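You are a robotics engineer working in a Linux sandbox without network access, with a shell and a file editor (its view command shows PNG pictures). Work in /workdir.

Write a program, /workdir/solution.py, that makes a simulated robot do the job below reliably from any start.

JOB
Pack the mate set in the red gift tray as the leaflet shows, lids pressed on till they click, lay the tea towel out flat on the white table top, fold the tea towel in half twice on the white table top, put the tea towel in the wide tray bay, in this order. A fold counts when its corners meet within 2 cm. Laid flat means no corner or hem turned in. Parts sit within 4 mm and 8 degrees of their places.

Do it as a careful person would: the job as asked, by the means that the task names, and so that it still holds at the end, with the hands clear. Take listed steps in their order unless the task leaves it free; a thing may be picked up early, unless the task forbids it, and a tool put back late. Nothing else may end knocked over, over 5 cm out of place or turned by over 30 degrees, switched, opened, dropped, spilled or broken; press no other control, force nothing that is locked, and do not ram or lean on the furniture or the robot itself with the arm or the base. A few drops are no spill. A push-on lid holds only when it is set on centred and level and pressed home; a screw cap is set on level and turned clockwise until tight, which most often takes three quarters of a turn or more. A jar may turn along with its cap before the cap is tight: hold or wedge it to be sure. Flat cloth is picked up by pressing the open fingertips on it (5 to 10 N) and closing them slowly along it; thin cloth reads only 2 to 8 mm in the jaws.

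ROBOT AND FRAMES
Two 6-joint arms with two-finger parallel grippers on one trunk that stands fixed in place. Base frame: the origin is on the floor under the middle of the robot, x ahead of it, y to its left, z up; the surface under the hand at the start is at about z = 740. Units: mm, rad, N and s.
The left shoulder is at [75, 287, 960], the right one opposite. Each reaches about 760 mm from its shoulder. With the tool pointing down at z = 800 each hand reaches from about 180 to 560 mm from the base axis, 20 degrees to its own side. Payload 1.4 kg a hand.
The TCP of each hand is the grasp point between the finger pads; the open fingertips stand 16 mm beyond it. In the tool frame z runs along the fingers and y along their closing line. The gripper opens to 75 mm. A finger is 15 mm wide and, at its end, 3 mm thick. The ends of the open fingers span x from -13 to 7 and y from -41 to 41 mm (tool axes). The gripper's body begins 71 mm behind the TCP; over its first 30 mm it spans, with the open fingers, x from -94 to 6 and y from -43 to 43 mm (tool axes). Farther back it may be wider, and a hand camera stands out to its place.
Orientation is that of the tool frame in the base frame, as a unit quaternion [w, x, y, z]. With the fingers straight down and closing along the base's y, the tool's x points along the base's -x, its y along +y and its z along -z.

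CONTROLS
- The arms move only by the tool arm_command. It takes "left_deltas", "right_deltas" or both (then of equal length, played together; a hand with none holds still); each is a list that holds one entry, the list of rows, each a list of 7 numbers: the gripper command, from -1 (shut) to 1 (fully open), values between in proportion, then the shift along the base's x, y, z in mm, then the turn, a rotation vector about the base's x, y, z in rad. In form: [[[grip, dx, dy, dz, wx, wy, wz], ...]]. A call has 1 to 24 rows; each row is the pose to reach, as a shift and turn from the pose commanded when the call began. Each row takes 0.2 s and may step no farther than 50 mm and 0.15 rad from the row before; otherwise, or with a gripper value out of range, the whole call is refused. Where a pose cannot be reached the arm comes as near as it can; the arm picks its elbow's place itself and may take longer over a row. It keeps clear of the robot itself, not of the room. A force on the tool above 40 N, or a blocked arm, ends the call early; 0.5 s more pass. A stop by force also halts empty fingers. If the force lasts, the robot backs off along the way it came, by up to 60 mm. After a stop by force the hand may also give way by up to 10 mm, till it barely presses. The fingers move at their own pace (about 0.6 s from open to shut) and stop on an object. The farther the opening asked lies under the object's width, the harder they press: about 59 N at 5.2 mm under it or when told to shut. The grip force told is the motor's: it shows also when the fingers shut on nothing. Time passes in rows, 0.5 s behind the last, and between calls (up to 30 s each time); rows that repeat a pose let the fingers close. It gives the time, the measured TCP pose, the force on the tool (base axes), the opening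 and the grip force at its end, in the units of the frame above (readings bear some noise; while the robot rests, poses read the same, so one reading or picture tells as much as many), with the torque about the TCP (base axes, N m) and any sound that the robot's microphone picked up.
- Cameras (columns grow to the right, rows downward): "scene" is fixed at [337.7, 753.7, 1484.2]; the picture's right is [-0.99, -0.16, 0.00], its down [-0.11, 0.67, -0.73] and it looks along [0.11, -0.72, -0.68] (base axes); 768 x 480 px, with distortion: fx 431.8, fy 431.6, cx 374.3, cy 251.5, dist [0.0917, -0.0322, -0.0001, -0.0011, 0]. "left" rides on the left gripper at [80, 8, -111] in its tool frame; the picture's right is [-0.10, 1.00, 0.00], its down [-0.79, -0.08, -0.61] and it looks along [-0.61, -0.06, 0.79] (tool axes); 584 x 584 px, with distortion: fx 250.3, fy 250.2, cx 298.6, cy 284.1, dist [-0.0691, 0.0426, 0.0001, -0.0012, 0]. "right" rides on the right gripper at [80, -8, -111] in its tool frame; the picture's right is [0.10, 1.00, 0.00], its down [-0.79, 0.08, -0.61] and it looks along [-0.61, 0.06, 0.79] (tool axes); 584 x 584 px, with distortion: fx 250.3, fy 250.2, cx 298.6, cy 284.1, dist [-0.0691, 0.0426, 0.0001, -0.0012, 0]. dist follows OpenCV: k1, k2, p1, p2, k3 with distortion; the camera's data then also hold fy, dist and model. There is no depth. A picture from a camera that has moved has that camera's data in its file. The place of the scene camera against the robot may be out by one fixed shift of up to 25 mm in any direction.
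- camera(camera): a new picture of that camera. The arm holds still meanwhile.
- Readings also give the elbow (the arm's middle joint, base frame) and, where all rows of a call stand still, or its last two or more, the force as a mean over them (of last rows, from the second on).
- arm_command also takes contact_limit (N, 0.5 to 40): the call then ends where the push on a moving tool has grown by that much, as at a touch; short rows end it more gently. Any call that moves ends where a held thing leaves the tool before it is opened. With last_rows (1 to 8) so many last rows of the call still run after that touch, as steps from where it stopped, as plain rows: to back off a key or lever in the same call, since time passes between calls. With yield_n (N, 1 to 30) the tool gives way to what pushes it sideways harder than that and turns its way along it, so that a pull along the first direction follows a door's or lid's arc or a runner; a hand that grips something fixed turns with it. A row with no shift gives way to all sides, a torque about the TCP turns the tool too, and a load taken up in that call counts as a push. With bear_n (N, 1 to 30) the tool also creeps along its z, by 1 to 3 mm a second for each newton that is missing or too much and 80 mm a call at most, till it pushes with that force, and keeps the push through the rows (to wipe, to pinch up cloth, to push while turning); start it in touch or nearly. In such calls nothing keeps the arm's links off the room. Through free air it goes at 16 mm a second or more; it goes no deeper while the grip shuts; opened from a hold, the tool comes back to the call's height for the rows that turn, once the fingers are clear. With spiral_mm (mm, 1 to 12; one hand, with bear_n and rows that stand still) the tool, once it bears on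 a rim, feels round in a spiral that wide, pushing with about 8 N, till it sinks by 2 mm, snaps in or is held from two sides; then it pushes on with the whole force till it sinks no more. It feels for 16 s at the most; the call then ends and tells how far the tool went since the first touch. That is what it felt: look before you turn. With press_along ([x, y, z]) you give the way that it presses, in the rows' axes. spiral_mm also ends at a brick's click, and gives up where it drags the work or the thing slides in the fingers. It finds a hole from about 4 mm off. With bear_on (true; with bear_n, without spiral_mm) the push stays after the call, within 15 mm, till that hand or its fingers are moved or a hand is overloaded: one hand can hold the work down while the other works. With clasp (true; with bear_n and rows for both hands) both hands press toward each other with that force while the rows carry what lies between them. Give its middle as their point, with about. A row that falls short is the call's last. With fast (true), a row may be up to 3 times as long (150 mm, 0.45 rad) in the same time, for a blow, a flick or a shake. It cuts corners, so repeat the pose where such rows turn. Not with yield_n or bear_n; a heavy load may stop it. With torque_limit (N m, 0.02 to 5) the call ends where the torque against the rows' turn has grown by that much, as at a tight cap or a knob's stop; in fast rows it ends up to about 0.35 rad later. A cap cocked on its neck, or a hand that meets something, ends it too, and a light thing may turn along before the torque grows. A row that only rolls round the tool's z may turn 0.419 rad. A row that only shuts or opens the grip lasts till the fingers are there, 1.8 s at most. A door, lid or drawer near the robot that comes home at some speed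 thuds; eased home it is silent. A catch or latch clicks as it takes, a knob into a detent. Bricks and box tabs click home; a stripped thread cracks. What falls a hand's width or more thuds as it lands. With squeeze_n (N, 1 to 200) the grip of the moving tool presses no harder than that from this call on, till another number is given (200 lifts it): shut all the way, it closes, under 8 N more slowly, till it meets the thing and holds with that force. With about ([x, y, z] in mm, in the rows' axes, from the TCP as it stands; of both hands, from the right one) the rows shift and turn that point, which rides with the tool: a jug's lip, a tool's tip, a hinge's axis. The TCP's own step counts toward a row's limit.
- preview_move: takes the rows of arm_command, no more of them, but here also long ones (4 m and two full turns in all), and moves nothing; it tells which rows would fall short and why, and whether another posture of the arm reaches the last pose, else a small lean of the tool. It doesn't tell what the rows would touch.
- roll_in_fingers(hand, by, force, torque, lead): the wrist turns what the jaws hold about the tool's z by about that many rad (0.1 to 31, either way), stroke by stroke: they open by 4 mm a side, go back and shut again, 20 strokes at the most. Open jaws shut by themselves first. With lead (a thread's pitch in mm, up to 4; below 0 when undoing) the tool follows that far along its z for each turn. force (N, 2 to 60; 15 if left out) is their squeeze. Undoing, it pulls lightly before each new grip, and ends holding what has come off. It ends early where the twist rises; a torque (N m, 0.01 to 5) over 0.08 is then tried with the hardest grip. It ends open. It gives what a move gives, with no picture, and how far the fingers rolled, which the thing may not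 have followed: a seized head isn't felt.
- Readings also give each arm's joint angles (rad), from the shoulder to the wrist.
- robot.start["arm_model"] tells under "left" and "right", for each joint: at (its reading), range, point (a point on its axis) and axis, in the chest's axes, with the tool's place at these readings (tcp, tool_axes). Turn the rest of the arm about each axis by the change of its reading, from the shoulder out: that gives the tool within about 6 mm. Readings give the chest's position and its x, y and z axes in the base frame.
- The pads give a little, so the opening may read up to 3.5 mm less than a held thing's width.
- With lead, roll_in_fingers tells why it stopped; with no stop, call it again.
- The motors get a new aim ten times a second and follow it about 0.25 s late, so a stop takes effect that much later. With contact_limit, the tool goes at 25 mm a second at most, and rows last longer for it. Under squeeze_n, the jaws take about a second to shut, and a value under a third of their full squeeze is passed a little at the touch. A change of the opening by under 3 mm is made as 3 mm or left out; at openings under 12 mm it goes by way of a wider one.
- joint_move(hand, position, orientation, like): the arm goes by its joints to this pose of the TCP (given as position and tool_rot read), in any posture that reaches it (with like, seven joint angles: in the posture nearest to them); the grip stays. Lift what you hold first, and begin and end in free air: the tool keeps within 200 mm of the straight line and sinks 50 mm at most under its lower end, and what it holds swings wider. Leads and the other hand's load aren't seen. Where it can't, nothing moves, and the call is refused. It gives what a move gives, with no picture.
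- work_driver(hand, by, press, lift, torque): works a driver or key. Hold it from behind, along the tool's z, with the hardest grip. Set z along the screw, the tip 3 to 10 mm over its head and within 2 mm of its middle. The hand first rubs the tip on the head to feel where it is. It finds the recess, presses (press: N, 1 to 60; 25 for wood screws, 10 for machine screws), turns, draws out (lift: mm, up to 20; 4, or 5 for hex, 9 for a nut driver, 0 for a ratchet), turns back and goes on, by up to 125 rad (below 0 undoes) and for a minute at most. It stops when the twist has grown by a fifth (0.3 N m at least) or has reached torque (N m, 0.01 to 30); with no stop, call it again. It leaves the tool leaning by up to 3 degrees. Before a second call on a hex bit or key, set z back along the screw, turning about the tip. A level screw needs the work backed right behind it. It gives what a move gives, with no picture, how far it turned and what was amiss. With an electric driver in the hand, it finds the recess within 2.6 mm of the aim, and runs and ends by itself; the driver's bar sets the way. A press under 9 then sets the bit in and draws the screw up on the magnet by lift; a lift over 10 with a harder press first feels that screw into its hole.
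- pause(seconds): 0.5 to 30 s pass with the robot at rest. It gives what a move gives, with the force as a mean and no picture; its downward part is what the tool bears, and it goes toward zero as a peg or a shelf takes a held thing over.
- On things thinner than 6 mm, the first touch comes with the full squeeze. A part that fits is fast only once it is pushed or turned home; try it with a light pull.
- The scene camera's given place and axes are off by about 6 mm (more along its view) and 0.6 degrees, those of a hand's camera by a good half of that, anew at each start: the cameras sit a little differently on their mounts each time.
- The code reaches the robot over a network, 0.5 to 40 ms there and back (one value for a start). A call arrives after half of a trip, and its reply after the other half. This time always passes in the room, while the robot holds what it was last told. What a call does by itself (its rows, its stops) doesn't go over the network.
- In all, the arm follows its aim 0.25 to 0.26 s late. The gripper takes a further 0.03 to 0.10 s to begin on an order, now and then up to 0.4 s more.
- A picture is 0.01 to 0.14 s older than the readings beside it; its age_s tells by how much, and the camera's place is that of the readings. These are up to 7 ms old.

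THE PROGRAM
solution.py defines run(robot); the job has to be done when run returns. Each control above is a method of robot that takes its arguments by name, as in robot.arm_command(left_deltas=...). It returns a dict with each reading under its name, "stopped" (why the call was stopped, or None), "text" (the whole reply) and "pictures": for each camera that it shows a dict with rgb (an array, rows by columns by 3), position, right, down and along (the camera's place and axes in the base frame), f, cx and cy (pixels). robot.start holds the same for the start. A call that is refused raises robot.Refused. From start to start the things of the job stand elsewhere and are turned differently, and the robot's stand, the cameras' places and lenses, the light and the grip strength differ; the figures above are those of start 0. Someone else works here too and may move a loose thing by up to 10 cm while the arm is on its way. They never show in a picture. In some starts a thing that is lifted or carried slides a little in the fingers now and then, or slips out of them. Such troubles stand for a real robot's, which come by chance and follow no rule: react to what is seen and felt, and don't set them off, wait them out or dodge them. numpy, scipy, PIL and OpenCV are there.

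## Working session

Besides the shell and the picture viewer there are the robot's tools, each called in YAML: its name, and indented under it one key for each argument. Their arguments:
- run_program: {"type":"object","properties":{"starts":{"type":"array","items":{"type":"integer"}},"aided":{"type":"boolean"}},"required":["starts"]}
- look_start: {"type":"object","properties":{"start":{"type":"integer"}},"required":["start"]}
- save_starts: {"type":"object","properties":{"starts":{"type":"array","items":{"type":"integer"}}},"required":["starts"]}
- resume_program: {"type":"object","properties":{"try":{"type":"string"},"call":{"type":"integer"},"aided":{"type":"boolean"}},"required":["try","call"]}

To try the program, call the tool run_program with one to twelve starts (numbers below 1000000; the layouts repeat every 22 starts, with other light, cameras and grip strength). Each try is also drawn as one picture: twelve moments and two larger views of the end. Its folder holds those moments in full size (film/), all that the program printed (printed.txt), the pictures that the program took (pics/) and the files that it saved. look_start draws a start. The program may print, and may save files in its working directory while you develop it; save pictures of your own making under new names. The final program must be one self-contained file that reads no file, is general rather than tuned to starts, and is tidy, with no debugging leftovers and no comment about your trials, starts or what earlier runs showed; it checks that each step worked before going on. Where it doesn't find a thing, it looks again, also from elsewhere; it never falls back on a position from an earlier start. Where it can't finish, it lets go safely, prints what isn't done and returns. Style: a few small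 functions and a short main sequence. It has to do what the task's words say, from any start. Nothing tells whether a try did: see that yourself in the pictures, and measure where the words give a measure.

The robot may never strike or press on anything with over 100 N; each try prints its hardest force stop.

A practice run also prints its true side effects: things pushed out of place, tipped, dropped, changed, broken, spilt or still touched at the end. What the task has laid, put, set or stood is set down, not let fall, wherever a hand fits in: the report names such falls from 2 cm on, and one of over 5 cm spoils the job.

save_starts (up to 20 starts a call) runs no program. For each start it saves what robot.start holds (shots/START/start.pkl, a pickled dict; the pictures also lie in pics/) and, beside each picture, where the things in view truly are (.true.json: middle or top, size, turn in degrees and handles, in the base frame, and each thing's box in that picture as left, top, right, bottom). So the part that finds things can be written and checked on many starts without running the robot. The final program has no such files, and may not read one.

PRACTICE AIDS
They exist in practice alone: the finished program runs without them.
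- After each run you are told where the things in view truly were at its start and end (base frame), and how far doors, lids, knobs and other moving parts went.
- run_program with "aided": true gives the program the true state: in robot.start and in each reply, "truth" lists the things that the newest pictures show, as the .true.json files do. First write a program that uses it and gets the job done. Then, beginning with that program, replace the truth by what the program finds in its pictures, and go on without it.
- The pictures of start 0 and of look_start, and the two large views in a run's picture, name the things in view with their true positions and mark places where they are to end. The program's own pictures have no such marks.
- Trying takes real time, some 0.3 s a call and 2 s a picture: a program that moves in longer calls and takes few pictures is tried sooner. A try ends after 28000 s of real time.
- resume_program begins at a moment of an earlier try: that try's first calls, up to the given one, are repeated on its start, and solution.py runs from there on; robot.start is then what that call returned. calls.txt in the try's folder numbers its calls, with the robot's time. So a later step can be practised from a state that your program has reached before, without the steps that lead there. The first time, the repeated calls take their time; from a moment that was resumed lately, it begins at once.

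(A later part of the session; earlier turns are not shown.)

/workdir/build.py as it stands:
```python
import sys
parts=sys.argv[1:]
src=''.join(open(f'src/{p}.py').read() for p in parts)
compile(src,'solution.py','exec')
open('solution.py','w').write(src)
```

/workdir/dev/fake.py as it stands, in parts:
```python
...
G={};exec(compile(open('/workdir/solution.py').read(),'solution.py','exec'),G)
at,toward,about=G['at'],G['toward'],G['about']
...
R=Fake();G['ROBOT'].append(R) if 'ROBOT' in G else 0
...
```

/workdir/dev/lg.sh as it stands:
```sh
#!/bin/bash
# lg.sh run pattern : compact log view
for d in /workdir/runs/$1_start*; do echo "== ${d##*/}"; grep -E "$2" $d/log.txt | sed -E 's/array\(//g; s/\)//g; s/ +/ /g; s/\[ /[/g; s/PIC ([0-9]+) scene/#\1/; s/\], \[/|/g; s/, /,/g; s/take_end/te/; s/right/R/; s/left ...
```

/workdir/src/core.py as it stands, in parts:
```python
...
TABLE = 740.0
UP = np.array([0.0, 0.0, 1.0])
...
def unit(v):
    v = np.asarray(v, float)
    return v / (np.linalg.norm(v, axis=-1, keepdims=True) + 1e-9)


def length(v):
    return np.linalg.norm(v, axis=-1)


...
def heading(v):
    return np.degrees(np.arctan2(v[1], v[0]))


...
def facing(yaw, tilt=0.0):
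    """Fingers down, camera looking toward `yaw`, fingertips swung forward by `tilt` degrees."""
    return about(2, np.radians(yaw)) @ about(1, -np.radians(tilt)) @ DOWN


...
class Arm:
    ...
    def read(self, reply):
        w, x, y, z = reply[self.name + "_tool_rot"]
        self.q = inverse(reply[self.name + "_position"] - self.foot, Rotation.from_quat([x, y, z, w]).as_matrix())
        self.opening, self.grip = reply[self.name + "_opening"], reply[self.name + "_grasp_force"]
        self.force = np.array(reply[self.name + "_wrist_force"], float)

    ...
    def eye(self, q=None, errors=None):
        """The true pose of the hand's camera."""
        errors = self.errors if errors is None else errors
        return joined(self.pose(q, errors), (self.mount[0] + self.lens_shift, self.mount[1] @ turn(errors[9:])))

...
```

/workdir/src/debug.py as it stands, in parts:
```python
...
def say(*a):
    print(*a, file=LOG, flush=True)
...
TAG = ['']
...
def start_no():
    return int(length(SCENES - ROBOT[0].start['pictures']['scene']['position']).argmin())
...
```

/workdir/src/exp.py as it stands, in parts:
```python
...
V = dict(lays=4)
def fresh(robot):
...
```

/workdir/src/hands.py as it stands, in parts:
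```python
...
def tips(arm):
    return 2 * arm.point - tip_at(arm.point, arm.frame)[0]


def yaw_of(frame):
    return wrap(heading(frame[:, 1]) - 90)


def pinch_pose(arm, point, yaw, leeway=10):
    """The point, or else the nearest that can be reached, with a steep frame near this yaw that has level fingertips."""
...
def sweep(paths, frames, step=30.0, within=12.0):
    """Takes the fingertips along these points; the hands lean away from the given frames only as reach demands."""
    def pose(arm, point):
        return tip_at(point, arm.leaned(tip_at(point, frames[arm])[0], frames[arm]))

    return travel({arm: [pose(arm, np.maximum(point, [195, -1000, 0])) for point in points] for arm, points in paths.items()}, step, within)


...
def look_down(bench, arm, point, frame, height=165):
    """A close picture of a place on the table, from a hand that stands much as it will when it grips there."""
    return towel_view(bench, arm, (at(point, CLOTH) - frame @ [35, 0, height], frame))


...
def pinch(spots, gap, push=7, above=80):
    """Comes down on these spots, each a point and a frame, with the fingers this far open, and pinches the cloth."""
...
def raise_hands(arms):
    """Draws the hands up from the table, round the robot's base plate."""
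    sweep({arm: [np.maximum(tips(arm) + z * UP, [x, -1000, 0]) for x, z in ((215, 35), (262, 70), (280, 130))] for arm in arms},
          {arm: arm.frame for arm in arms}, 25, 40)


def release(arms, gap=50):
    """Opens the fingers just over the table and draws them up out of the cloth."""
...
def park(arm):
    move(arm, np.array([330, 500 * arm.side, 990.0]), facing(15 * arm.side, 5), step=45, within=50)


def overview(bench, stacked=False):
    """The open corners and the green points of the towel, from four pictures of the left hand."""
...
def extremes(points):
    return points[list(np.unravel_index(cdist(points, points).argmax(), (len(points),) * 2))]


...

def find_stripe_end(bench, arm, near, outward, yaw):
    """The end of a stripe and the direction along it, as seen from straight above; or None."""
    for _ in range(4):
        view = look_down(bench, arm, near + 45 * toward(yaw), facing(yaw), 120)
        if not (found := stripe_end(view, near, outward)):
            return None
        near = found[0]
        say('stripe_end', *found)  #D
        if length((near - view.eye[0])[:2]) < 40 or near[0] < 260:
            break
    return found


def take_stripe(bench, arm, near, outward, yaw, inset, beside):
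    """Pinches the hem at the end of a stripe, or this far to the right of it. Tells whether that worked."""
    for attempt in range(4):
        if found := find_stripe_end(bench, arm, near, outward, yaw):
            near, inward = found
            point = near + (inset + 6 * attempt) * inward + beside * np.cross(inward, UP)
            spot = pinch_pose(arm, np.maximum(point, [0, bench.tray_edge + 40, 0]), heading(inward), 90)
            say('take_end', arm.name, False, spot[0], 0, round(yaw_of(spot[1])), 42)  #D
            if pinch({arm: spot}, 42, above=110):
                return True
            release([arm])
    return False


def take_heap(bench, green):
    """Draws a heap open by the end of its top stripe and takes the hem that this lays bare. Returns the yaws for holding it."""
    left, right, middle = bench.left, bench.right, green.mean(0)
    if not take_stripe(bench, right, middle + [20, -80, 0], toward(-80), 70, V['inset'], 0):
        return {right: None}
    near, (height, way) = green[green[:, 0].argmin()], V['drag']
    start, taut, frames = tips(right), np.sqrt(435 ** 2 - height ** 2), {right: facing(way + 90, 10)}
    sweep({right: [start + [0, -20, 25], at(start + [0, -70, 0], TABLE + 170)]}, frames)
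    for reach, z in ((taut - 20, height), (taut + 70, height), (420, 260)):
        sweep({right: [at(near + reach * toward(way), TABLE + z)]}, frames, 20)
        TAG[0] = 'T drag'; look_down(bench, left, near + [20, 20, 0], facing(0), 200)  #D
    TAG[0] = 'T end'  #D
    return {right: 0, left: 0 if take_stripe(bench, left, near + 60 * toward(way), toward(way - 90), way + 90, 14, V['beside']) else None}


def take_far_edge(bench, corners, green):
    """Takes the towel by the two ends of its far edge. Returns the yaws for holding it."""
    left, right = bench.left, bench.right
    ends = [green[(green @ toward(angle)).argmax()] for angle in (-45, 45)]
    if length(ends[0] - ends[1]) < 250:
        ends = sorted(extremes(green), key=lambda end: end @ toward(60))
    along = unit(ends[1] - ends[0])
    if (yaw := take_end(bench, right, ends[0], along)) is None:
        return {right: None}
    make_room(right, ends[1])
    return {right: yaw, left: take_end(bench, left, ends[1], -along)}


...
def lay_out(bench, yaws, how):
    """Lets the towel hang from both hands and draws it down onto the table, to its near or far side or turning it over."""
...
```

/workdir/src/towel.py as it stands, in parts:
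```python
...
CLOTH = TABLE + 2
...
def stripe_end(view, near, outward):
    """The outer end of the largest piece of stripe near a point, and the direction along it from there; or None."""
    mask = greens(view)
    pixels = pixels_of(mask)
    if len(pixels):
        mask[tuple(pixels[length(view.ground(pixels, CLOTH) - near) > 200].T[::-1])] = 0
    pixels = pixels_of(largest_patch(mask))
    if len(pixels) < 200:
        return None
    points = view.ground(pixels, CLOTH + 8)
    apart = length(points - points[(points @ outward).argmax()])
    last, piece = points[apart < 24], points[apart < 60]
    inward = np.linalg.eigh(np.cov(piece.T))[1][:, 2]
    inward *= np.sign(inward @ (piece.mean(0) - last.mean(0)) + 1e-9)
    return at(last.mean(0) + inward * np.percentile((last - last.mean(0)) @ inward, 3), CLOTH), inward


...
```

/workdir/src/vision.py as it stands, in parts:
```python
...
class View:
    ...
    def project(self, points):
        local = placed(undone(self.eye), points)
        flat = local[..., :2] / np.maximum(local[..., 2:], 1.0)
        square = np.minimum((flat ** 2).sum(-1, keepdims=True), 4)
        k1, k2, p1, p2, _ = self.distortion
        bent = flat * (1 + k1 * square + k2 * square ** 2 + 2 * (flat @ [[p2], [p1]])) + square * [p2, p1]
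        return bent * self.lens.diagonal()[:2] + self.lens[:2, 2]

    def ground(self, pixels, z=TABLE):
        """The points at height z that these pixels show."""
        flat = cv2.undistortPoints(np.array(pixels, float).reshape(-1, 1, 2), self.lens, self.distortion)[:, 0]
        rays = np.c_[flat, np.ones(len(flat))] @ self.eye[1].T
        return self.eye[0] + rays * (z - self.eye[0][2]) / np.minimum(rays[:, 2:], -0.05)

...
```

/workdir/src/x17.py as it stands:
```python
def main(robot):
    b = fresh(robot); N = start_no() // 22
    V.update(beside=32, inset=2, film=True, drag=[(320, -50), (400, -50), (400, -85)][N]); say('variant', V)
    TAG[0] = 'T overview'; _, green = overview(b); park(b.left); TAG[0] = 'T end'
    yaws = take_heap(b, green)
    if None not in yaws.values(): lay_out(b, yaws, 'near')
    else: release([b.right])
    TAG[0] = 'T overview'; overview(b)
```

View /workdir/v/a.png

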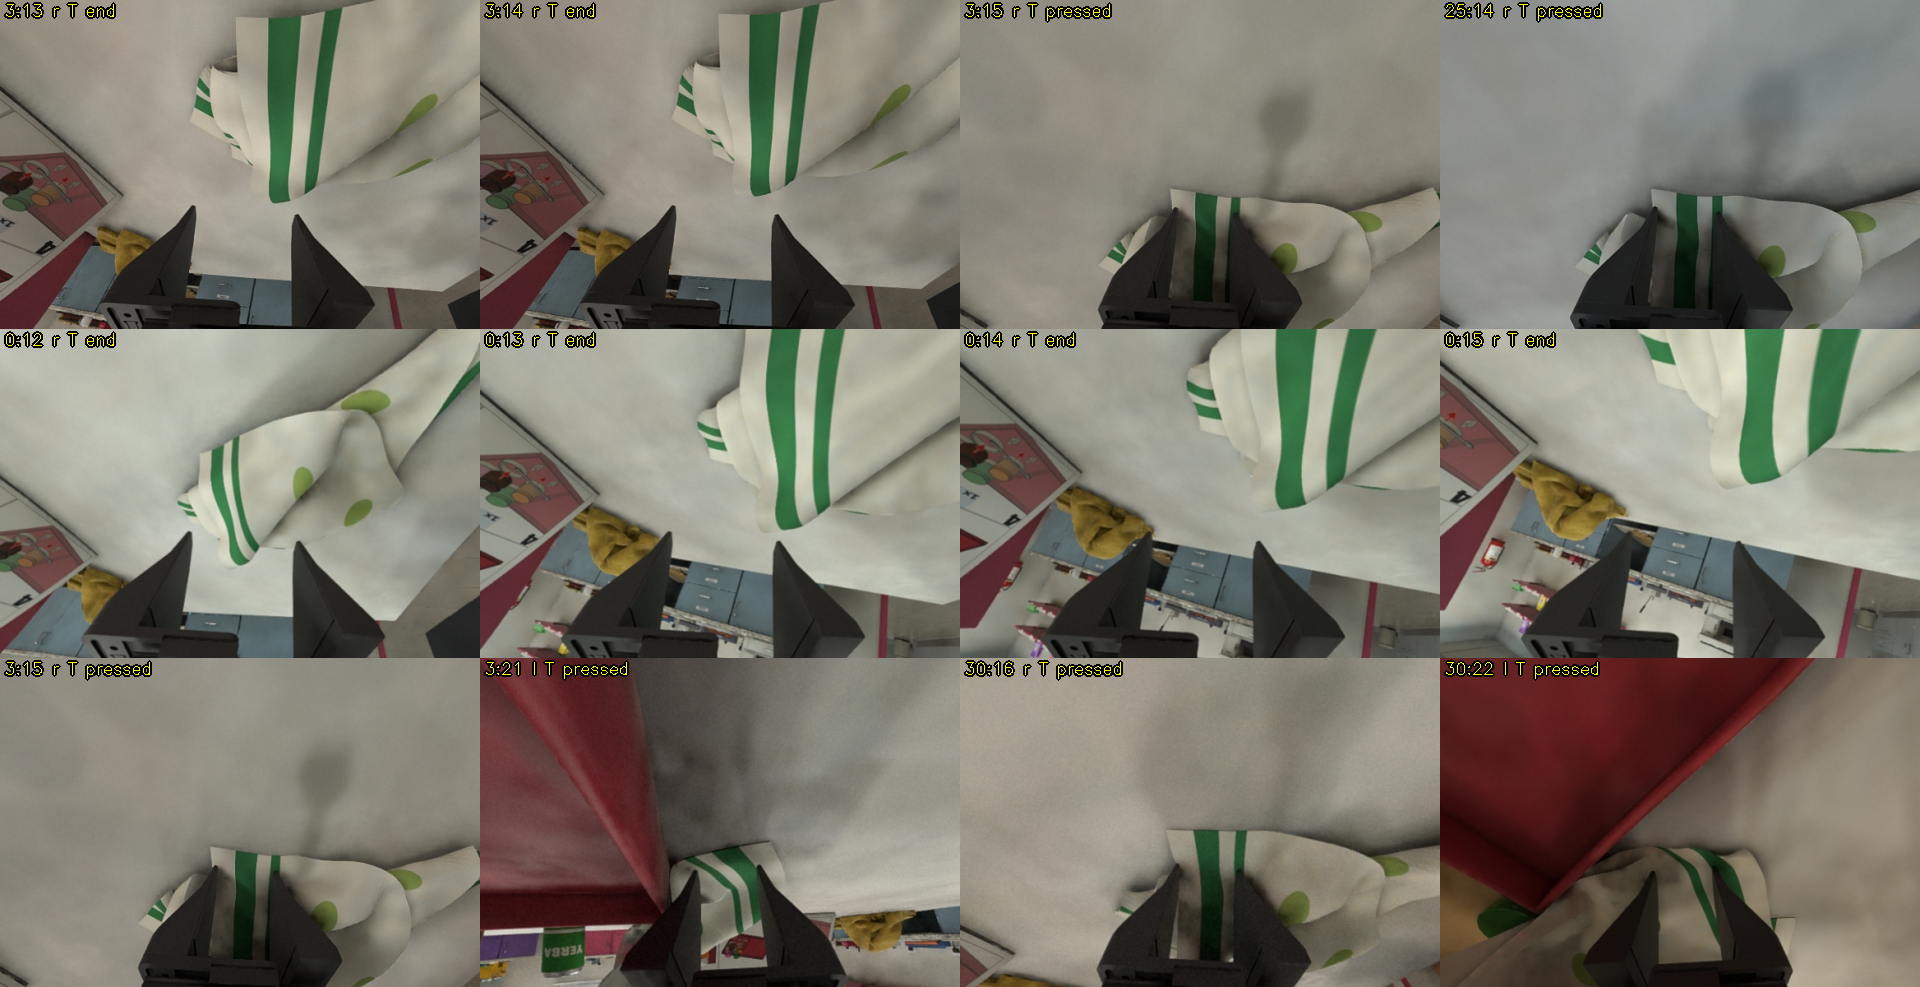

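View /workdir/v/b.png

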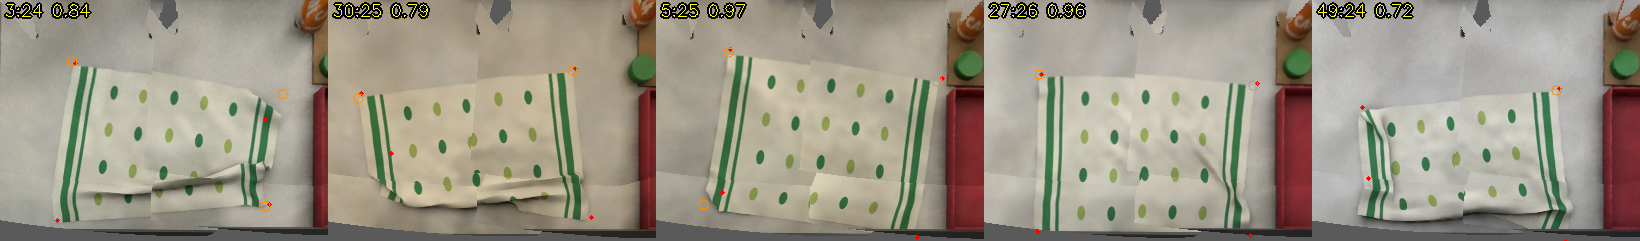

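```bash
cd /workdir; python3 - <<'E'
p='/workdir/src/hands.py';t=open(p).read()
a=t.index('def find_stripe_end');b=t.index('def take_far_edge')
t=t[:a]+'''def find_stripe_end(bench, arm, near, outward, yaw):
    """The end of a stripe, at its height as two pictures tell it, and the direction along it; or None."""
    rays, heights = [], CLOTH + np.arange(0, 50, 2.0)[:, None]
    for _ in range(4):
        view = look_down(bench, arm, near + 15 * outward + 60 * len(rays) * np.cross(outward, UP), facing(yaw), 140)
        if not (found := stripe_end(view, near, outward)):
            return None
        if length((found[0] - near)[:2]) < 40:
            rays.append(view.ground(view.project(found[0]), heights))
        near = found[0]
        if len(rays) == 2:
            near = rays[0][length(rays[0] - rays[1]).argmin()]
            break
    say('stripe_end', near, found[1], len(rays))  #D
    return near, found[1]


def take_stripe(bench, arm, near, outward, yaw, inset, beside, gap=42, push=7):
    """Pinches the hem at the end of a stripe, or this far to the right of it. Tells whether that worked."""
    for attempt in range(4):
        if found := find_stripe_end(bench, arm, near, outward, yaw):
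            near, inward = found
            point = near + (inset + 6 * attempt - 0.3 * (near[2] - CLOTH) * (beside == 0)) * inward + beside * np.cross(inward, UP)
            spot = pinch_pose(arm, at(np.maximum(point, [0, bench.tray_edge + 40, 0]), CLOTH), heading(inward), 90)
            say('take_end', arm.name, False, spot[0], 0, round(yaw_of(spot[1])), gap)  #D
            if pinch({arm: spot}, gap, push, above=110):
                return True
            release([arm])
    return False


def peek(bench, arm, point):  #D
    TAG[0] = 'T drag'; look_down(bench, arm, point, facing(0), 220); TAG[0] = 'T end'  #D


def take_heap(bench, green):
    """Draws a heap open by the end of its top stripe and takes the hem that this lays bare. Returns the yaws for holding it."""
    left, right, middle = bench.left, bench.right, green.mean(0)
    near, far = sorted(extremes(green), key=lambda end: end[0])
    frames = {right: facing(10, 10)}
    if V['how'] == 0:
        if not take_stripe(bench, right, middle + [20, -80, 0], toward(-80), 70, 30, 0, 48, 10):
            return {right: None}
        start = tips(right)
        sweep({right: [start + [0, -20, 25], at(start + [10, -70, 0], TABLE + 150), [380, near[1] - 190, TABLE + 230],
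                       [390, near[1] - 270, TABLE + 150], [390, near[1] - 320, TABLE + 70]]}, frames)
        peek(bench, left, near + [30, -30, 0])
        if not take_stripe(bench, left, near + [50, -60, 0], toward(190), 0, 14, 32):
            return {right: None}
        raise_hands([left, right])
        y = bench.right_edge + 45
        sweep({right: [[330, y, TABLE + 150], [300, y, TABLE + 60], [290, y, TABLE + 20]], left: [[330, y + 300, TABLE + 170], [290, y + 320, TABLE + 170], [290, y + 320, TABLE + 170]]}, {left: facing(0), right: facing(0)})
        release([right])
        sweep({left: [[275, y + 400, TABLE + 120]]}, {left: facing(0)})
        peek(bench, right, [300, y, 0])
        return {left: 0, right: 0 if take_stripe(bench, right, at([265, y + 25], CLOTH), toward(170), 0, 14, -32) else None}
    along, height, shift = [(90, 130, 50 * toward(30)), (140, 190, 110 * toward(65))][V['how'] - 1]
    point = near + along * unit(far - near)
    point[1] = np.median(green[np.abs(green[:, 0] - point[0]) < 50, 1])
    say('take_end', 'left', False, point, 0, 0, 66)  #D
    pinch({left: pinch_pose(left, point, 0)}, 66, 12, 110)
    sweep({left: [at(point + shift * share, TABLE + z) for share, z in ((0, height), (0.5, height * 0.6), (1, 25))]}, {left: facing(0)}, 20)
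    release([left], 66)
    peek(bench, left, point + shift)
    park(left)
    if not take_stripe(bench, right, middle + shift + [20, -80, 0], toward(-80), 70, -5, 0):
        return {right: None}
    start, near = tips(right), near + shift
    sweep({right: [start + [0, -20, 25], at(start + [10, -100, 0], TABLE + 150), [350, near[1] - 320, TABLE + 230]]}, frames)
    peek(bench, left, near)
    return {right: 0, left: 0 if take_stripe(bench, left, near, toward(190), 0, 14, 32) else None}


'''+t[b:]
open(p,'w').write(t)
p='/workdir/src/towel.py';t=open(p).read()
t=t.replace("return at(last.mean(0) + inward * np.percentile((last - last.mean(0)) @ inward, 3), CLOTH), inward","return last.mean(0) + inward * np.percentile((last - last.mean(0)) @ inward, 3), inward")
open(p,'w').write(t)
open('/workdir/src/x17.py','w').write('''def main(robot):
    b = fresh(robot); N = start_no() // 22
    V.update(film=False, how=N); say('variant', V)
    TAG[0] = 'T overview'; _, green = overview(b); park(b.left); TAG[0] = 'T end'
    yaws = take_heap(b, green)
    if None not in yaws.values(): lay_out(b, yaws, 'near')
    else: release([b.right, b.left])
    TAG[0] = 'T overview'; overview(b)
''')
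E
python3 build.py core vision tray towel hands fold debug exp x17; cd dev; cat > dry2.py <<'E'
from fake import *
G['TAG'][0]='T'
R.towel=np.array([220.,60,742]),np.eye(3);R.size=260,172
c,g=G['overview'](b)
for how in(0,1):
  G['V'].update(how=how);y=G['take_heap'](b,g);print(y.values(),R.t)
E
python3 dry2.py
```

```text
dict_values([0, 0]) 82.00000000000001
dict_values([0, 0]) 147.79999999999998
```

run_program:
  starts: [0,22,44,3,25,47,8,30,52,5,27,49]
  aided: true

```text
start 0: the program ran to its end; ended at 152 s after 96 calls; force stops 0; side effects: none; picture: runs/035_start0/film.png
truly, at the start (base frame, mm): green yerba tin middle [650.0, -295.0, 789.0], turned -90.0 degrees; pink sugar tin middle [650.0, -375.0, 789.0], turned -90.0 degrees; orange coffee tin middle [650.0, -215.0, 789.0], turned -90.0 degrees; wooden mate cup middle [675.0, -500.0, 785.0], turned 43.0 degrees; steel drinking straw middle [567.0, -509.0, 770.0], turned -90.0 degrees; green tin lid middle [568.0, -215.0, 754.0], turned -90.0 degrees; pink tin lid middle [568.0, -295.0, 754.0], turned -90.0 degrees; orange tin lid middle [568.0, -375.0, 754.0], turned -90.0 degrees; tea towel middle [382.0, 142.0, 766.0], its own corners [[357.0, 121.0, 741.0], [512.0, 183.0, 741.0], [450.0, 93.0, 749.0], [258.0, 61.0, 741.0]], 17% lying open; white table top top [570.0, -90.0, 740.0], turned -90.0 degrees; wide tray bay top [360.0, -301.0, 745.0], turned -90.0 degrees; red gift tray middle [360.0, -390.0, 757.0], turned -90.0 degrees; mate set board middle [610.0, -390.0, 758.0], turned -90.0 degrees
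truly, at the end (base frame, mm): green yerba tin middle [650.0, -295.0, 789.0], turned -90.0 degrees; pink sugar tin middle [650.0, -375.0, 789.0], turned -90.0 degrees; orange coffee tin middle [650.0, -215.0, 789.0], turned -90.0 degrees; wooden mate cup middle [675.0, -500.0, 785.0], turned 43.0 degrees; steel drinking straw middle [567.0, -509.0, 770.0], turned -90.0 degrees; green tin lid middle [568.0, -215.0, 754.0], turned -90.0 degrees; pink tin lid middle [568.0, -295.0, 754.0], turned -90.0 degrees; orange tin lid middle [568.0, -375.0, 754.0], turned -90.0 degrees; tea towel middle [346.0, 162.0, 742.0], its own corners [[533.0, 380.0, 741.0], [500.0, -88.0, 741.0], [268.0, -27.0, 742.0], [203.0, 371.0, 741.0]], 91% lying open; white table top top [570.0, -90.0, 740.0], turned -90.0 degrees; wide tray bay top [360.0, -301.0, 745.0], turned -90.0 degrees; red gift tray middle [360.0, -390.0, 757.0], turned -90.0 degrees; mate set board middle [610.0, -390.0, 758.0], turned -90.0 degrees

start 22: the program ran to its end; ended at 174 s after 104 calls; force stops 0; side effects: none; picture: runs/035_start22/film.png
truly, at the start (base frame, mm): green yerba tin middle [650.0, -295.0, 789.0], turned -90.0 degrees; pink sugar tin middle [650.0, -375.0, 789.0], turned -90.0 degrees; orange coffee tin middle [650.0, -215.0, 789.0], turned -90.0 degrees; wooden mate cup middle [675.0, -500.0, 785.0], turned 43.0 degrees; steel drinking straw middle [567.0, -509.0, 770.0], turned -90.0 degrees; green tin lid middle [568.0, -215.0, 754.0], turned -90.0 degrees; pink tin lid middle [568.0, -295.0, 754.0], turned -90.0 degrees; orange tin lid middle [568.0, -375.0, 754.0], turned -90.0 degrees; tea towel middle [382.0, 142.0, 766.0], its own corners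 [[357.0, 121.0, 741.0], [512.0, 183.0, 741.0], [450.0, 93.0, 749.0], [258.0, 61.0, 741.0]], 17% lying open; white table top top [570.0, -90.0, 740.0], turned -90.0 degrees; wide tray bay top [360.0, -301.0, 745.0], turned -90.0 degrees; red gift tray middle [360.0, -390.0, 757.0], turned -90.0 degrees; mate set board middle [610.0, -390.0, 758.0], turned -90.0 degrees
truly, at the end (base frame, mm): green yerba tin middle [650.0, -295.0, 789.0], turned -90.0 degrees; pink sugar tin middle [650.0, -375.0, 789.0], turned -90.0 degrees; orange coffee tin middle [650.0, -215.0, 789.0], turned -90.0 degrees; wooden mate cup middle [675.0, -500.0, 785.0], turned 43.0 degrees; steel drinking straw middle [567.0, -509.0, 770.0], turned -90.0 degrees; green tin lid middle [568.0, -215.0, 754.0], turned -90.0 degrees; pink tin lid middle [568.0, -295.0, 754.0], turned -90.0 degrees; orange tin lid middle [568.0, -375.0, 754.0], turned -90.0 degrees; tea towel middle [247.0, 218.0, 751.0], its own corners [[373.0, 98.0, 741.0], [213.0, 479.0, 749.0], [418.0, 300.0, 754.0], [210.0, -1.0, 755.0]], 43% lying open; white table top top [570.0, -90.0, 740.0], turned -90.0 degrees; wide tray bay top [360.0, -301.0, 745.0], turned -90.0 degrees; red gift tray middle [360.0, -390.0, 757.0], turned -90.0 degrees; mate set board middle [610.0, -390.0, 758.0], turned -90.0 degrees

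start 44: the program ran to its end; ended at 185 s after 149 calls; force stops 0; side effects: none; picture: runs/035_start44/film.png
truly, at the start (base frame, mm): green yerba tin middle [650.0, -295.0, 789.0], turned -90.0 degrees; pink sugar tin middle [650.0, -375.0, 789.0], turned -90.0 degrees; orange coffee tin middle [650.0, -215.0, 789.0], turned -90.0 degrees; wooden mate cup middle [675.0, -500.0, 785.0], turned 43.0 degrees; steel drinking straw middle [567.0, -509.0, 770.0], turned -90.0 degrees; green tin lid middle [568.0, -215.0, 754.0], turned -90.0 degrees; pink tin lid middle [568.0, -295.0, 754.0], turned -90.0 degrees; orange tin lid middle [568.0, -375.0, 754.0], turned -90.0 degrees; tea towel middle [382.0, 142.0, 766.0], its own corners [[357.0, 121.0, 741.0], [512.0, 183.0, 741.0], [450.0, 93.0, 749.0], [258.0, 61.0, 741.0]], 17% lying open; white table top top [570.0, -90.0, 740.0], turned -90.0 degrees; wide tray bay top [360.0, -301.0, 745.0], turned -90.0 degrees; red gift tray middle [360.0, -390.0, 757.0], turned -90.0 degrees; mate set board middle [610.0, -390.0, 758.0], turned -90.0 degrees
truly, at the end (base frame, mm): green yerba tin middle [650.0, -295.0, 789.0], turned -90.0 degrees; pink sugar tin middle [650.0, -375.0, 789.0], turned -90.0 degrees; orange coffee tin middle [650.0, -215.0, 789.0], turned -90.0 degrees; wooden mate cup middle [675.0, -500.0, 785.0], turned 43.0 degrees; steel drinking straw middle [567.0, -509.0, 770.0], turned -90.0 degrees; green tin lid middle [568.0, -215.0, 754.0], turned -90.0 degrees; pink tin lid middle [568.0, -295.0, 754.0], turned -90.0 degrees; orange tin lid middle [568.0, -375.0, 754.0], turned -90.0 degrees; tea towel middle [436.0, 230.0, 767.0], its own corners [[416.0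, 224.0, 741.0], [468.0, 219.0, 741.0], [506.0, 179.0, 757.0], [343.0, 204.0, 741.0]], 14% lying open; white table top top [570.0, -90.0, 740.0], turned -90.0 degrees; wide tray bay top [360.0, -301.0, 745.0], turned -90.0 degrees; red gift tray middle [360.0, -390.0, 757.0], turned -90.0 degrees; mate set board middle [610.0, -390.0, 758.0], turned -90.0 degrees

start 3: the program ran to its end; ended at 156 s after 96 calls; force stops 0; side effects: none; picture: runs/035_start3/film.png
truly, at the start (base frame, mm): green yerba tin middle [656.0, -364.0, 787.0], turned 65.0 degrees; pink sugar tin middle [577.0, -576.0, 789.0], turned 74.0 degrees; orange coffee tin middle [618.0, -161.0, 787.0], turned 132.0 degrees; wooden mate cup middle [600.0, -465.0, 785.0], turned -90.0 degrees; steel drinking straw middle [517.0, -510.0, 770.0], turned -90.0 degrees; green tin lid middle [518.0, -215.0, 754.0], turned -90.0 degrees; pink tin lid middle [518.0, -295.0, 754.0], turned -90.0 degrees; orange tin lid middle [518.0, -375.0, 754.0], turned -90.0 degrees; tea towel middle [360.0, 95.0, 769.0], its own corners [[335.0, 73.0, 741.0], [496.0, 90.0, 741.0], [413.0, 27.0, 782.0], [222.0, 47.0, 741.0]], 17% lying open; white table top top [520.0, -90.0, 740.0], turned -90.0 degrees; wide tray bay top [310.0, -301.0, 745.0], turned -90.0 degrees; red gift tray middle [310.0, -390.0, 757.0], turned -90.0 degrees; mate set board middle [560.0, -390.0, 758.0], turned -90.0 degrees
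truly, at the end (base frame, mm): green yerba tin middle [656.0, -364.0, 787.0], turned 65.0 degrees; pink sugar tin middle [577.0, -576.0, 789.0], turned 74.0 degrees; orange coffee tin middle [618.0, -161.0, 787.0], turned 132.0 degrees; wooden mate cup middle [600.0, -465.0, 785.0], turned -90.0 degrees; steel drinking straw middle [517.0, -510.0, 770.0], turned -90.0 degrees; green tin lid middle [518.0, -215.0, 754.0], turned -90.0 degrees; pink tin lid middle [518.0, -295.0, 754.0], turned -90.0 degrees; orange tin lid middle [518.0, -375.0, 754.0], turned -90.0 degrees; tea towel middle [321.0, 106.0, 745.0], its own corners [[521.0, 297.0, 741.0], [439.0, -36.0, 744.0], [199.0, -108.0, 742.0], [210.0, 363.0, 741.0]], 75% lying open; white table top top [520.0, -90.0, 740.0], turned -90.0 degrees; wide tray bay top [310.0, -301.0, 745.0], turned -90.0 degrees; red gift tray middle [310.0, -390.0, 757.0], turned -90.0 degrees; mate set board middle [560.0, -390.0, 758.0], turned -90.0 degrees

start 25: the program ran to its end; ended at 166 s after 97 calls; force stops 0; side effects: none; picture: runs/035_start25/film.png
truly, at the start (base frame, mm): green yerba tin middle [656.0, -364.0, 787.0], turned 65.0 degrees; pink sugar tin middle [577.0, -576.0, 789.0], turned 74.0 degrees; orange coffee tin middle [618.0, -161.0, 787.0], turned 132.0 degrees; wooden mate cup middle [600.0, -465.0, 785.0], turned -90.0 degrees; steel drinking straw middle [517.0, -510.0, 770.0], turned -90.0 degrees; green tin lid middle [518.0, -215.0, 754.0], turned -90.0 degrees; pink tin lid middle [518.0, -295.0, 754.0], turned -90.0 degrees; orange tin lid middle [518.0, -375.0, 754.0], turned -90.0 degrees; tea towel middle [360.0, 95.0, 769.0], its own corners [[335.0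, 73.0, 741.0], [496.0, 90.0, 741.0], [413.0, 27.0, 782.0], [222.0, 47.0, 741.0]], 17% lying open; white table top top [520.0, -90.0, 740.0], turned -90.0 degrees; wide tray bay top [310.0, -301.0, 745.0], turned -90.0 degrees; red gift tray middle [310.0, -390.0, 757.0], turned -90.0 degrees; mate set board middle [560.0, -390.0, 758.0], turned -90.0 degrees
truly, at the end (base frame, mm): green yerba tin middle [656.0, -364.0, 787.0], turned 65.0 degrees; pink sugar tin middle [577.0, -576.0, 789.0], turned 74.0 degrees; orange coffee tin middle [618.0, -161.0, 787.0], turned 132.0 degrees; wooden mate cup middle [600.0, -465.0, 785.0], turned -90.0 degrees; steel drinking straw middle [517.0, -510.0, 770.0], turned -90.0 degrees; green tin lid middle [518.0, -215.0, 754.0], turned -90.0 degrees; pink tin lid middle [518.0, -295.0, 754.0], turned -90.0 degrees; orange tin lid middle [518.0, -375.0, 754.0], turned -90.0 degrees; tea towel middle [372.0, 155.0, 742.0], its own corners [[477.0, 352.0, 741.0], [534.0, -85.0, 743.0], [180.0, -63.0, 741.0], [232.0, 405.0, 741.0]], 89% lying open; white table top top [520.0, -90.0, 740.0], turned -90.0 degrees; wide tray bay top [310.0, -301.0, 745.0], turned -90.0 degrees; red gift tray middle [310.0, -390.0, 757.0], turned -90.0 degrees; mate set board middle [560.0, -390.0, 758.0], turned -90.0 degrees

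start 47: the program ran to its end; ended at 147 s after 87 calls; force stops 0; side effects: none; picture: runs/035_start47/film.png
truly, at the start (base frame, mm): green yerba tin middle [656.0, -364.0, 787.0], turned 65.0 degrees; pink sugar tin middle [577.0, -576.0, 789.0], turned 74.0 degrees; orange coffee tin middle [618.0, -161.0, 787.0], turned 132.0 degrees; wooden mate cup middle [600.0, -465.0, 785.0], turned -90.0 degrees; steel drinking straw middle [517.0, -510.0, 770.0], turned -90.0 degrees; green tin lid middle [518.0, -215.0, 754.0], turned -90.0 degrees; pink tin lid middle [518.0, -295.0, 754.0], turned -90.0 degrees; orange tin lid middle [518.0, -375.0, 754.0], turned -90.0 degrees; tea towel middle [360.0, 95.0, 769.0], its own corners [[335.0, 73.0, 741.0], [496.0, 90.0, 741.0], [413.0, 27.0, 782.0], [222.0, 47.0, 741.0]], 17% lying open; white table top top [520.0, -90.0, 740.0], turned -90.0 degrees; wide tray bay top [310.0, -301.0, 745.0], turned -90.0 degrees; red gift tray middle [310.0, -390.0, 757.0], turned -90.0 degrees; mate set board middle [560.0, -390.0, 758.0], turned -90.0 degrees
truly, at the end (base frame, mm): green yerba tin middle [656.0, -364.0, 787.0], turned 65.0 degrees; pink sugar tin middle [577.0, -576.0, 789.0], turned 74.0 degrees; orange coffee tin middle [618.0, -161.0, 787.0], turned 132.0 degrees; wooden mate cup middle [600.0, -465.0, 785.0], turned -90.0 degrees; steel drinking straw middle [517.0, -510.0, 770.0], turned -90.0 degrees; green tin lid middle [518.0, -215.0, 754.0], turned -90.0 degrees; pink tin lid middle [518.0, -295.0, 754.0], turned -90.0 degrees; orange tin lid middle [518.0, -375.0, 754.0], turned -90.0 degrees; tea towel middle [372.0, 159.0, 743.0], its own corners [[448.0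, 332.0, 741.0], [552.0, -67.0, 743.0], [204.0, -59.0, 741.0], [198.0, 307.0, 743.0]], 86% lying open; white table top top [520.0, -90.0, 740.0], turned -90.0 degrees; wide tray bay top [310.0, -301.0, 745.0], turned -90.0 degrees; red gift tray middle [310.0, -390.0, 757.0], turned -90.0 degrees; mate set board middle [560.0, -390.0, 758.0], turned -90.0 degrees

start 8: the program ran to its end; ended at 156 s after 98 calls; force stops 0; side effects: none; picture: runs/035_start8/film.png
truly, at the start (base frame, mm): green yerba tin middle [600.0, -295.0, 789.0], turned -90.0 degrees; pink sugar tin middle [652.0, -375.0, 787.0], turned 88.0 degrees; orange coffee tin middle [633.0, -177.0, 789.0], turned 21.0 degrees; wooden mate cup middle [585.0, -514.0, 785.0], turned 179.0 degrees; steel drinking straw middle [517.0, -509.0, 770.0], turned -90.0 degrees; green tin lid middle [511.0, -178.0, 754.0], turned 0.0 degrees; pink tin lid middle [518.0, -295.0, 754.0], turned -90.0 degrees; orange tin lid middle [518.0, -375.0, 754.0], turned -90.0 degrees; tea towel middle [377.0, 111.0, 766.0], its own corners [[368.0, 85.0, 741.0], [513.0, 118.0, 741.0], [435.0, 43.0, 762.0], [239.0, 62.0, 741.0]], 17% lying open; white table top top [520.0, -90.0, 740.0], turned -90.0 degrees; wide tray bay top [310.0, -301.0, 745.0], turned -90.0 degrees; red gift tray middle [310.0, -390.0, 757.0], turned -90.0 degrees; mate set board middle [560.0, -390.0, 758.0], turned -90.0 degrees
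truly, at the end (base frame, mm): green yerba tin middle [600.0, -295.0, 789.0], turned -90.0 degrees; pink sugar tin middle [652.0, -375.0, 787.0], turned 88.0 degrees; orange coffee tin middle [633.0, -177.0, 789.0], turned 21.0 degrees; wooden mate cup middle [585.0, -514.0, 785.0], turned 179.0 degrees; steel drinking straw middle [517.0, -510.0, 770.0], turned -90.0 degrees; green tin lid middle [511.0, -178.0, 754.0], turned 0.0 degrees; pink tin lid middle [518.0, -295.0, 754.0], turned -90.0 degrees; orange tin lid middle [518.0, -375.0, 754.0], turned -90.0 degrees; tea towel middle [369.0, 114.0, 744.0], its own corners [[565.0, 319.0, 741.0], [515.0, 18.0, 743.0], [211.0, -25.0, 741.0], [225.0, 319.0, 741.0]], 80% lying open; white table top top [520.0, -90.0, 740.0], turned -90.0 degrees; wide tray bay top [310.0, -301.0, 745.0], turned -90.0 degrees; red gift tray middle [310.0, -390.0, 757.0], turned -90.0 degrees; mate set board middle [560.0, -390.0, 758.0], turned -90.0 degrees

start 30: the program ran to its end; ended at 161 s after 92 calls; force stops 0; side effects: none; picture: runs/035_start30/film.png
truly, at the start (base frame, mm): green yerba tin middle [600.0, -295.0, 789.0], turned -90.0 degrees; pink sugar tin middle [652.0, -375.0, 787.0], turned 88.0 degrees; orange coffee tin middle [633.0, -177.0, 789.0], turned 21.0 degrees; wooden mate cup middle [585.0, -514.0, 785.0], turned 179.0 degrees; steel drinking straw middle [517.0, -509.0, 770.0], turned -90.0 degrees; green tin lid middle [511.0, -178.0, 754.0], turned 0.0 degrees; pink tin lid middle [518.0, -295.0, 754.0], turned -90.0 degrees; orange tin lid middle [518.0, -375.0, 754.0], turned -90.0 degrees; tea towel middle [377.0, 111.0, 766.0], its own corners [[368.0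, 85.0, 741.0], [513.0, 118.0, 741.0], [435.0, 43.0, 762.0], [239.0, 62.0, 741.0]], 17% lying open; white table top top [520.0, -90.0, 740.0], turned -90.0 degrees; wide tray bay top [310.0, -301.0, 745.0], turned -90.0 degrees; red gift tray middle [310.0, -390.0, 757.0], turned -90.0 degrees; mate set board middle [560.0, -390.0, 758.0], turned -90.0 degrees
truly, at the end (base frame, mm): green yerba tin middle [600.0, -295.0, 789.0], turned -90.0 degrees; pink sugar tin middle [652.0, -375.0, 787.0], turned 88.0 degrees; orange coffee tin middle [633.0, -177.0, 789.0], turned 21.0 degrees; wooden mate cup middle [585.0, -514.0, 785.0], turned 179.0 degrees; steel drinking straw middle [517.0, -509.0, 770.0], turned -90.0 degrees; green tin lid middle [511.0, -178.0, 754.0], turned 0.0 degrees; pink tin lid middle [518.0, -295.0, 754.0], turned -90.0 degrees; orange tin lid middle [518.0, -375.0, 754.0], turned -90.0 degrees; tea towel middle [266.0, 250.0, 746.0], its own corners [[423.0, 151.0, 741.0], [219.0, 524.0, 741.0], [410.0, 361.0, 741.0], [187.0, 0.0, 741.0]], 47% lying open; white table top top [520.0, -90.0, 740.0], turned -90.0 degrees; wide tray bay top [310.0, -301.0, 745.0], turned -90.0 degrees; red gift tray middle [310.0, -390.0, 757.0], turned -90.0 degrees; mate set board middle [560.0, -390.0, 758.0], turned -90.0 degrees

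start 52: the program ran to its end; ended at 134 s after 72 calls; force stops 0; side effects: none; picture: runs/035_start52/film.png
truly, at the start (base frame, mm): green yerba tin middle [600.0, -295.0, 789.0], turned -90.0 degrees; pink sugar tin middle [652.0, -375.0, 787.0], turned 88.0 degrees; orange coffee tin middle [633.0, -177.0, 789.0], turned 21.0 degrees; wooden mate cup middle [585.0, -514.0, 785.0], turned 179.0 degrees; steel drinking straw middle [517.0, -509.0, 770.0], turned -90.0 degrees; green tin lid middle [511.0, -178.0, 754.0], turned 0.0 degrees; pink tin lid middle [518.0, -295.0, 754.0], turned -90.0 degrees; orange tin lid middle [518.0, -375.0, 754.0], turned -90.0 degrees; tea towel middle [377.0, 111.0, 766.0], its own corners [[368.0, 85.0, 741.0], [513.0, 118.0, 741.0], [435.0, 43.0, 762.0], [239.0, 62.0, 741.0]], 17% lying open; white table top top [520.0, -90.0, 740.0], turned -90.0 degrees; wide tray bay top [310.0, -301.0, 745.0], turned -90.0 degrees; red gift tray middle [310.0, -390.0, 757.0], turned -90.0 degrees; mate set board middle [560.0, -390.0, 758.0], turned -90.0 degrees
truly, at the end (base frame, mm): green yerba tin middle [600.0, -295.0, 789.0], turned -90.0 degrees; pink sugar tin middle [652.0, -375.0, 787.0], turned 88.0 degrees; orange coffee tin middle [633.0, -177.0, 789.0], turned 21.0 degrees; wooden mate cup middle [585.0, -514.0, 785.0], turned 179.0 degrees; steel drinking straw middle [517.0, -509.0, 770.0], turned -90.0 degrees; green tin lid middle [511.0, -178.0, 754.0], turned 0.0 degrees; pink tin lid middle [518.0, -295.0, 754.0], turned -90.0 degrees; orange tin lid middle [518.0, -375.0, 754.0], turned -90.0 degrees; tea towel middle [392.0, -117.0, 765.0], its own corners [[391.0,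 -40.0, 741.0], [319.0, -194.0, 779.0], [370.0, -152.0, 792.0], [428.0, 38.0, 741.0]], 17% lying open; white table top top [520.0, -90.0, 740.0], turned -90.0 degrees; wide tray bay top [311.0, -303.0, 745.0], turned -90.0 degrees; red gift tray middle [310.0, -392.0, 757.0], turned -90.0 degrees; mate set board middle [560.0, -390.0, 758.0], turned -90.0 degrees

start 5: the program ran to its end; ended at 89 s after 60 calls; force stops 0; side effects: none; picture: runs/035_start5/film.png
truly, at the start (base frame, mm): green yerba tin middle [632.0, -253.0, 789.0], turned -157.0 degrees; pink sugar tin middle [595.0, -361.0, 789.0], turned -1.0 degrees; orange coffee tin middle [600.0, -169.0, 789.0], turned -90.0 degrees; wooden mate cup middle [570.0, -456.0, 785.0], turned -109.0 degrees; steel drinking straw middle [516.0, -464.0, 770.0], turned -90.0 degrees; green tin lid middle [518.0, -169.0, 754.0], turned -90.0 degrees; pink tin lid middle [517.0, -249.0, 754.0], turned -90.0 degrees; orange tin lid middle [517.0, -329.0, 754.0], turned -90.0 degrees; tea towel middle [332.0, 164.0, 763.0], its own corners [[307.0, 150.0, 741.0], [471.0, 162.0, 741.0], [387.0, 92.0, 770.0], [204.0, 137.0, 741.0]], 18% lying open; white table top top [520.0, -40.0, 740.0], turned -90.0 degrees; wide tray bay top [310.0, -251.0, 745.0], turned -90.0 degrees; red gift tray middle [310.0, -340.0, 757.0], turned -90.0 degrees; mate set board middle [559.0, -344.0, 758.0], turned -90.0 degrees
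truly, at the end (base frame, mm): green yerba tin middle [632.0, -253.0, 789.0], turned -157.0 degrees; pink sugar tin middle [595.0, -361.0, 789.0], turned -1.0 degrees; orange coffee tin middle [600.0, -169.0, 789.0], turned -90.0 degrees; wooden mate cup middle [570.0, -456.0, 785.0], turned -109.0 degrees; steel drinking straw middle [516.0, -464.0, 770.0], turned -90.0 degrees; green tin lid middle [518.0, -169.0, 754.0], turned -90.0 degrees; pink tin lid middle [517.0, -249.0, 754.0], turned -90.0 degrees; orange tin lid middle [517.0, -329.0, 754.0], turned -90.0 degrees; tea towel middle [432.0, -140.0, 770.0], its own corners [[461.0, -43.0, 741.0], [435.0, -183.0, 746.0], [362.0, -204.0, 746.0], [362.0, -43.0, 741.0]], 18% lying open; white table top top [520.0, -40.0, 740.0], turned -90.0 degrees; wide tray bay top [310.0, -251.0, 745.0], turned -90.0 degrees; red gift tray middle [310.0, -340.0, 757.0], turned -90.0 degrees; mate set board middle [559.0, -344.0, 758.0], turned -90.0 degrees

start 27: the program ran to its end; ended at 187 s after 96 calls; force stops 0; side effects: none; picture: runs/035_start27/film.png
truly, at the start (base frame, mm): green yerba tin middle [632.0, -253.0, 789.0], turned -157.0 degrees; pink sugar tin middle [595.0, -361.0, 789.0], turned -1.0 degrees; orange coffee tin middle [600.0, -169.0, 789.0], turned -90.0 degrees; wooden mate cup middle [570.0, -456.0, 785.0], turned -109.0 degrees; steel drinking straw middle [516.0, -464.0, 770.0], turned -90.0 degrees; green tin lid middle [518.0, -169.0, 754.0], turned -90.0 degrees; pink tin lid middle [517.0, -249.0, 754.0], turned -90.0 degrees; orange tin lid middle [517.0, -329.0, 754.0], turned -90.0 degrees; tea towel middle [332.0, 164.0, 763.0], its own corners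 [[307.0, 150.0, 741.0], [471.0, 162.0, 741.0], [387.0, 92.0, 770.0], [204.0, 137.0, 741.0]], 18% lying open; white table top top [520.0, -40.0, 740.0], turned -90.0 degrees; wide tray bay top [310.0, -251.0, 745.0], turned -90.0 degrees; red gift tray middle [310.0, -340.0, 757.0], turned -90.0 degrees; mate set board middle [559.0, -344.0, 758.0], turned -90.0 degrees
truly, at the end (base frame, mm): green yerba tin middle [632.0, -253.0, 789.0], turned -157.0 degrees; pink sugar tin middle [595.0, -361.0, 789.0], turned -1.0 degrees; orange coffee tin middle [600.0, -169.0, 789.0], turned -90.0 degrees; wooden mate cup middle [570.0, -456.0, 785.0], turned -109.0 degrees; steel drinking straw middle [516.0, -464.0, 770.0], turned -90.0 degrees; green tin lid middle [518.0, -169.0, 754.0], turned -90.0 degrees; pink tin lid middle [517.0, -249.0, 754.0], turned -90.0 degrees; orange tin lid middle [517.0, -329.0, 754.0], turned -90.0 degrees; tea towel middle [358.0, 186.0, 742.0], its own corners [[506.0, 317.0, 743.0], [550.0, -27.0, 741.0], [195.0, -52.0, 745.0], [230.0, 382.0, 741.0]], 86% lying open; white table top top [520.0, -40.0, 740.0], turned -90.0 degrees; wide tray bay top [310.0, -251.0, 745.0], turned -90.0 degrees; red gift tray middle [310.0, -340.0, 757.0], turned -90.0 degrees; mate set board middle [559.0, -344.0, 758.0], turned -90.0 degrees

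start 49: the program ran to its end; ended at 179 s after 99 calls; force stops 0; side effects: none; picture: runs/035_start49/film.png
truly, at the start (base frame, mm): green yerba tin middle [632.0, -253.0, 789.0], turned -157.0 degrees; pink sugar tin middle [595.0, -361.0, 789.0], turned -1.0 degrees; orange coffee tin middle [600.0, -169.0, 789.0], turned -90.0 degrees; wooden mate cup middle [570.0, -456.0, 785.0], turned -109.0 degrees; steel drinking straw middle [516.0, -464.0, 770.0], turned -90.0 degrees; green tin lid middle [518.0, -169.0, 754.0], turned -90.0 degrees; pink tin lid middle [517.0, -249.0, 754.0], turned -90.0 degrees; orange tin lid middle [517.0, -329.0, 754.0], turned -90.0 degrees; tea towel middle [332.0, 164.0, 763.0], its own corners [[307.0, 150.0, 741.0], [471.0, 162.0, 741.0], [387.0, 92.0, 770.0], [204.0, 137.0, 741.0]], 18% lying open; white table top top [520.0, -40.0, 740.0], turned -90.0 degrees; wide tray bay top [310.0, -251.0, 745.0], turned -90.0 degrees; red gift tray middle [310.0, -340.0, 757.0], turned -90.0 degrees; mate set board middle [559.0, -344.0, 758.0], turned -90.0 degrees
truly, at the end (base frame, mm): green yerba tin middle [632.0, -253.0, 789.0], turned -157.0 degrees; pink sugar tin middle [595.0, -361.0, 789.0], turned -1.0 degrees; orange coffee tin middle [600.0, -169.0, 789.0], turned -90.0 degrees; wooden mate cup middle [570.0, -456.0, 785.0], turned -109.0 degrees; steel drinking straw middle [516.0, -464.0, 770.0], turned -90.0 degrees; green tin lid middle [518.0, -169.0, 754.0], turned -90.0 degrees; pink tin lid middle [517.0, -249.0, 754.0], turned -90.0 degrees; orange tin lid middle [517.0, -329.0, 754.0], turned -90.0 degrees; tea towel middle [363.0, 190.0, 742.0], its own corners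 [[513.0, 434.0, 741.0], [547.0, -35.0, 741.0], [209.0, -56.0, 744.0], [241.0, 358.0, 741.0]], 92% lying open; white table top top [520.0, -40.0, 740.0], turned -90.0 degrees; wide tray bay top [310.0, -251.0, 745.0], turned -90.0 degrees; red gift tray middle [310.0, -340.0, 757.0], turned -90.0 degrees; mate set board middle [559.0, -344.0, 758.0], turned -90.0 degrees
```

```bash
cd /workdir/dev; ./lg.sh 035 "^held|^take_end|Error|Trouble" | cut -c1-400 | sed 's/False //g'; python3 top.py 6 035_start{0,3,8,5,22,25,30,27,44,47,52,49}:15-99;  cp ../v/a.png ../v/b.png; python3 h3.py 6 1.6 035_start{0,3,8,5,22,25,30,27,44,47,52,49}:@"T drag"
```

```text
== 035_start0
te R [450.5 129.9] 0 71 48;held [(3.1,59.3];te L [317.8 -4.4] 0 -14 42;held [(2.0,22.3];te R [212.8 123.] 0 -8 42;held [(1.0,59.2];
== 035_start22
te L [325.9 137.9] 0 0 66;held [(8.0,19.5];te R [286.9 142.1] 0 48 42;held [(2.8,8.8];te L [350.4 49.7] 0 -64 42;held [(0.0,45.4];te L [348.7 40.6] 0 -59 42;held [(1.8,58.9];
== 035_start25
te L [286.4 94.3] 0 0 66;held [(7.3,33.1];te R [408.4 71.8] 0 53 42;held [(0.0,38.4];te R [390.3 74.9] 0 50 42;held [(2.7,5.8];te L [269.9 -30.3] 0 2 42;held [(1.9,49.8];
== 035_start27
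te L [257. 194.5] 0 0 66;held [(3.4,50.0];te R [418.4 151.6] 0 89 42;held [(0.0,0.1];te R [429.8 161.7] 0 89 42;held [(2.4,6.6];te L [220.1 85.4] 0 12 42;held [(2.9,5.3];
== 035_start3
te R [387.4 62.9] 0 73 48;held [(3.6,7.6];te L [276.4 -19.6] 0 -7 42;held [(1.7,49.9];te R [266.6 89.7] 0 -1 42;held [(1.0,49.7];
== 035_start30
te L [300.6 129.2] 0 0 66;held [(7.0,18.7];te R [251.4 153.2] 0 59 42;held [(2.6,8.3];te L [403.8 40.] 0 76 42;held [(2.6,12.9];
== 035_start44
te L [367.2 136.6] 0 0 66;held [(11.7,48.0];te R [493.4 193.] 0 84 42;held [(1.8,8.1];te L [374.4 219.9] 0 -4 42;held [(0.0,45.5];te L [380.1 219.4] 0 -4 42;held [(0.0,45.2];te L [386.8 218.8] 0 -4 42;held [(0.0,45.2];te L [393.5 218.2] 0 -4 42;held [(0.0,45.0];
== 035_start47
te L [332. 97.4] 0 0 66;held [(9.2,43.8];te R [408.8 156.4] 0 65 42;held [(10.4,46.4];te L [305.7 72.8] 0 4 42;held [(2.6,8.0];
== 035_start49
te L [304.5 186.6] 0 0 66;held [(7.5,18.1];te R [399.5 207.1] 0 79 42;held [(0.0,38.3];te R [416.1 214.9] 0 77 42;held [(10.6,46.9];te L [249.1 131.4] 0 28 42;held [(2.0,50.0];
== 035_start5
te R [359. 123.9] 0 76 48;held [(4.6,50.0];
== 035_start52
te L [348.2 125.] 0 0 66;held [(6.5,37.5];te R [468.9 163.5] 0 89 42;held [(3.4,11.3];
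== 035_start8
te R [413.6 84.2] 0 71 48;held [(6.1,59.9];te L [337.3 -63.4] 0 -16 42;held [(2.2,59.7];te R [261.2 166.4] 0 -20 42;held [(2.2,60.5];
```

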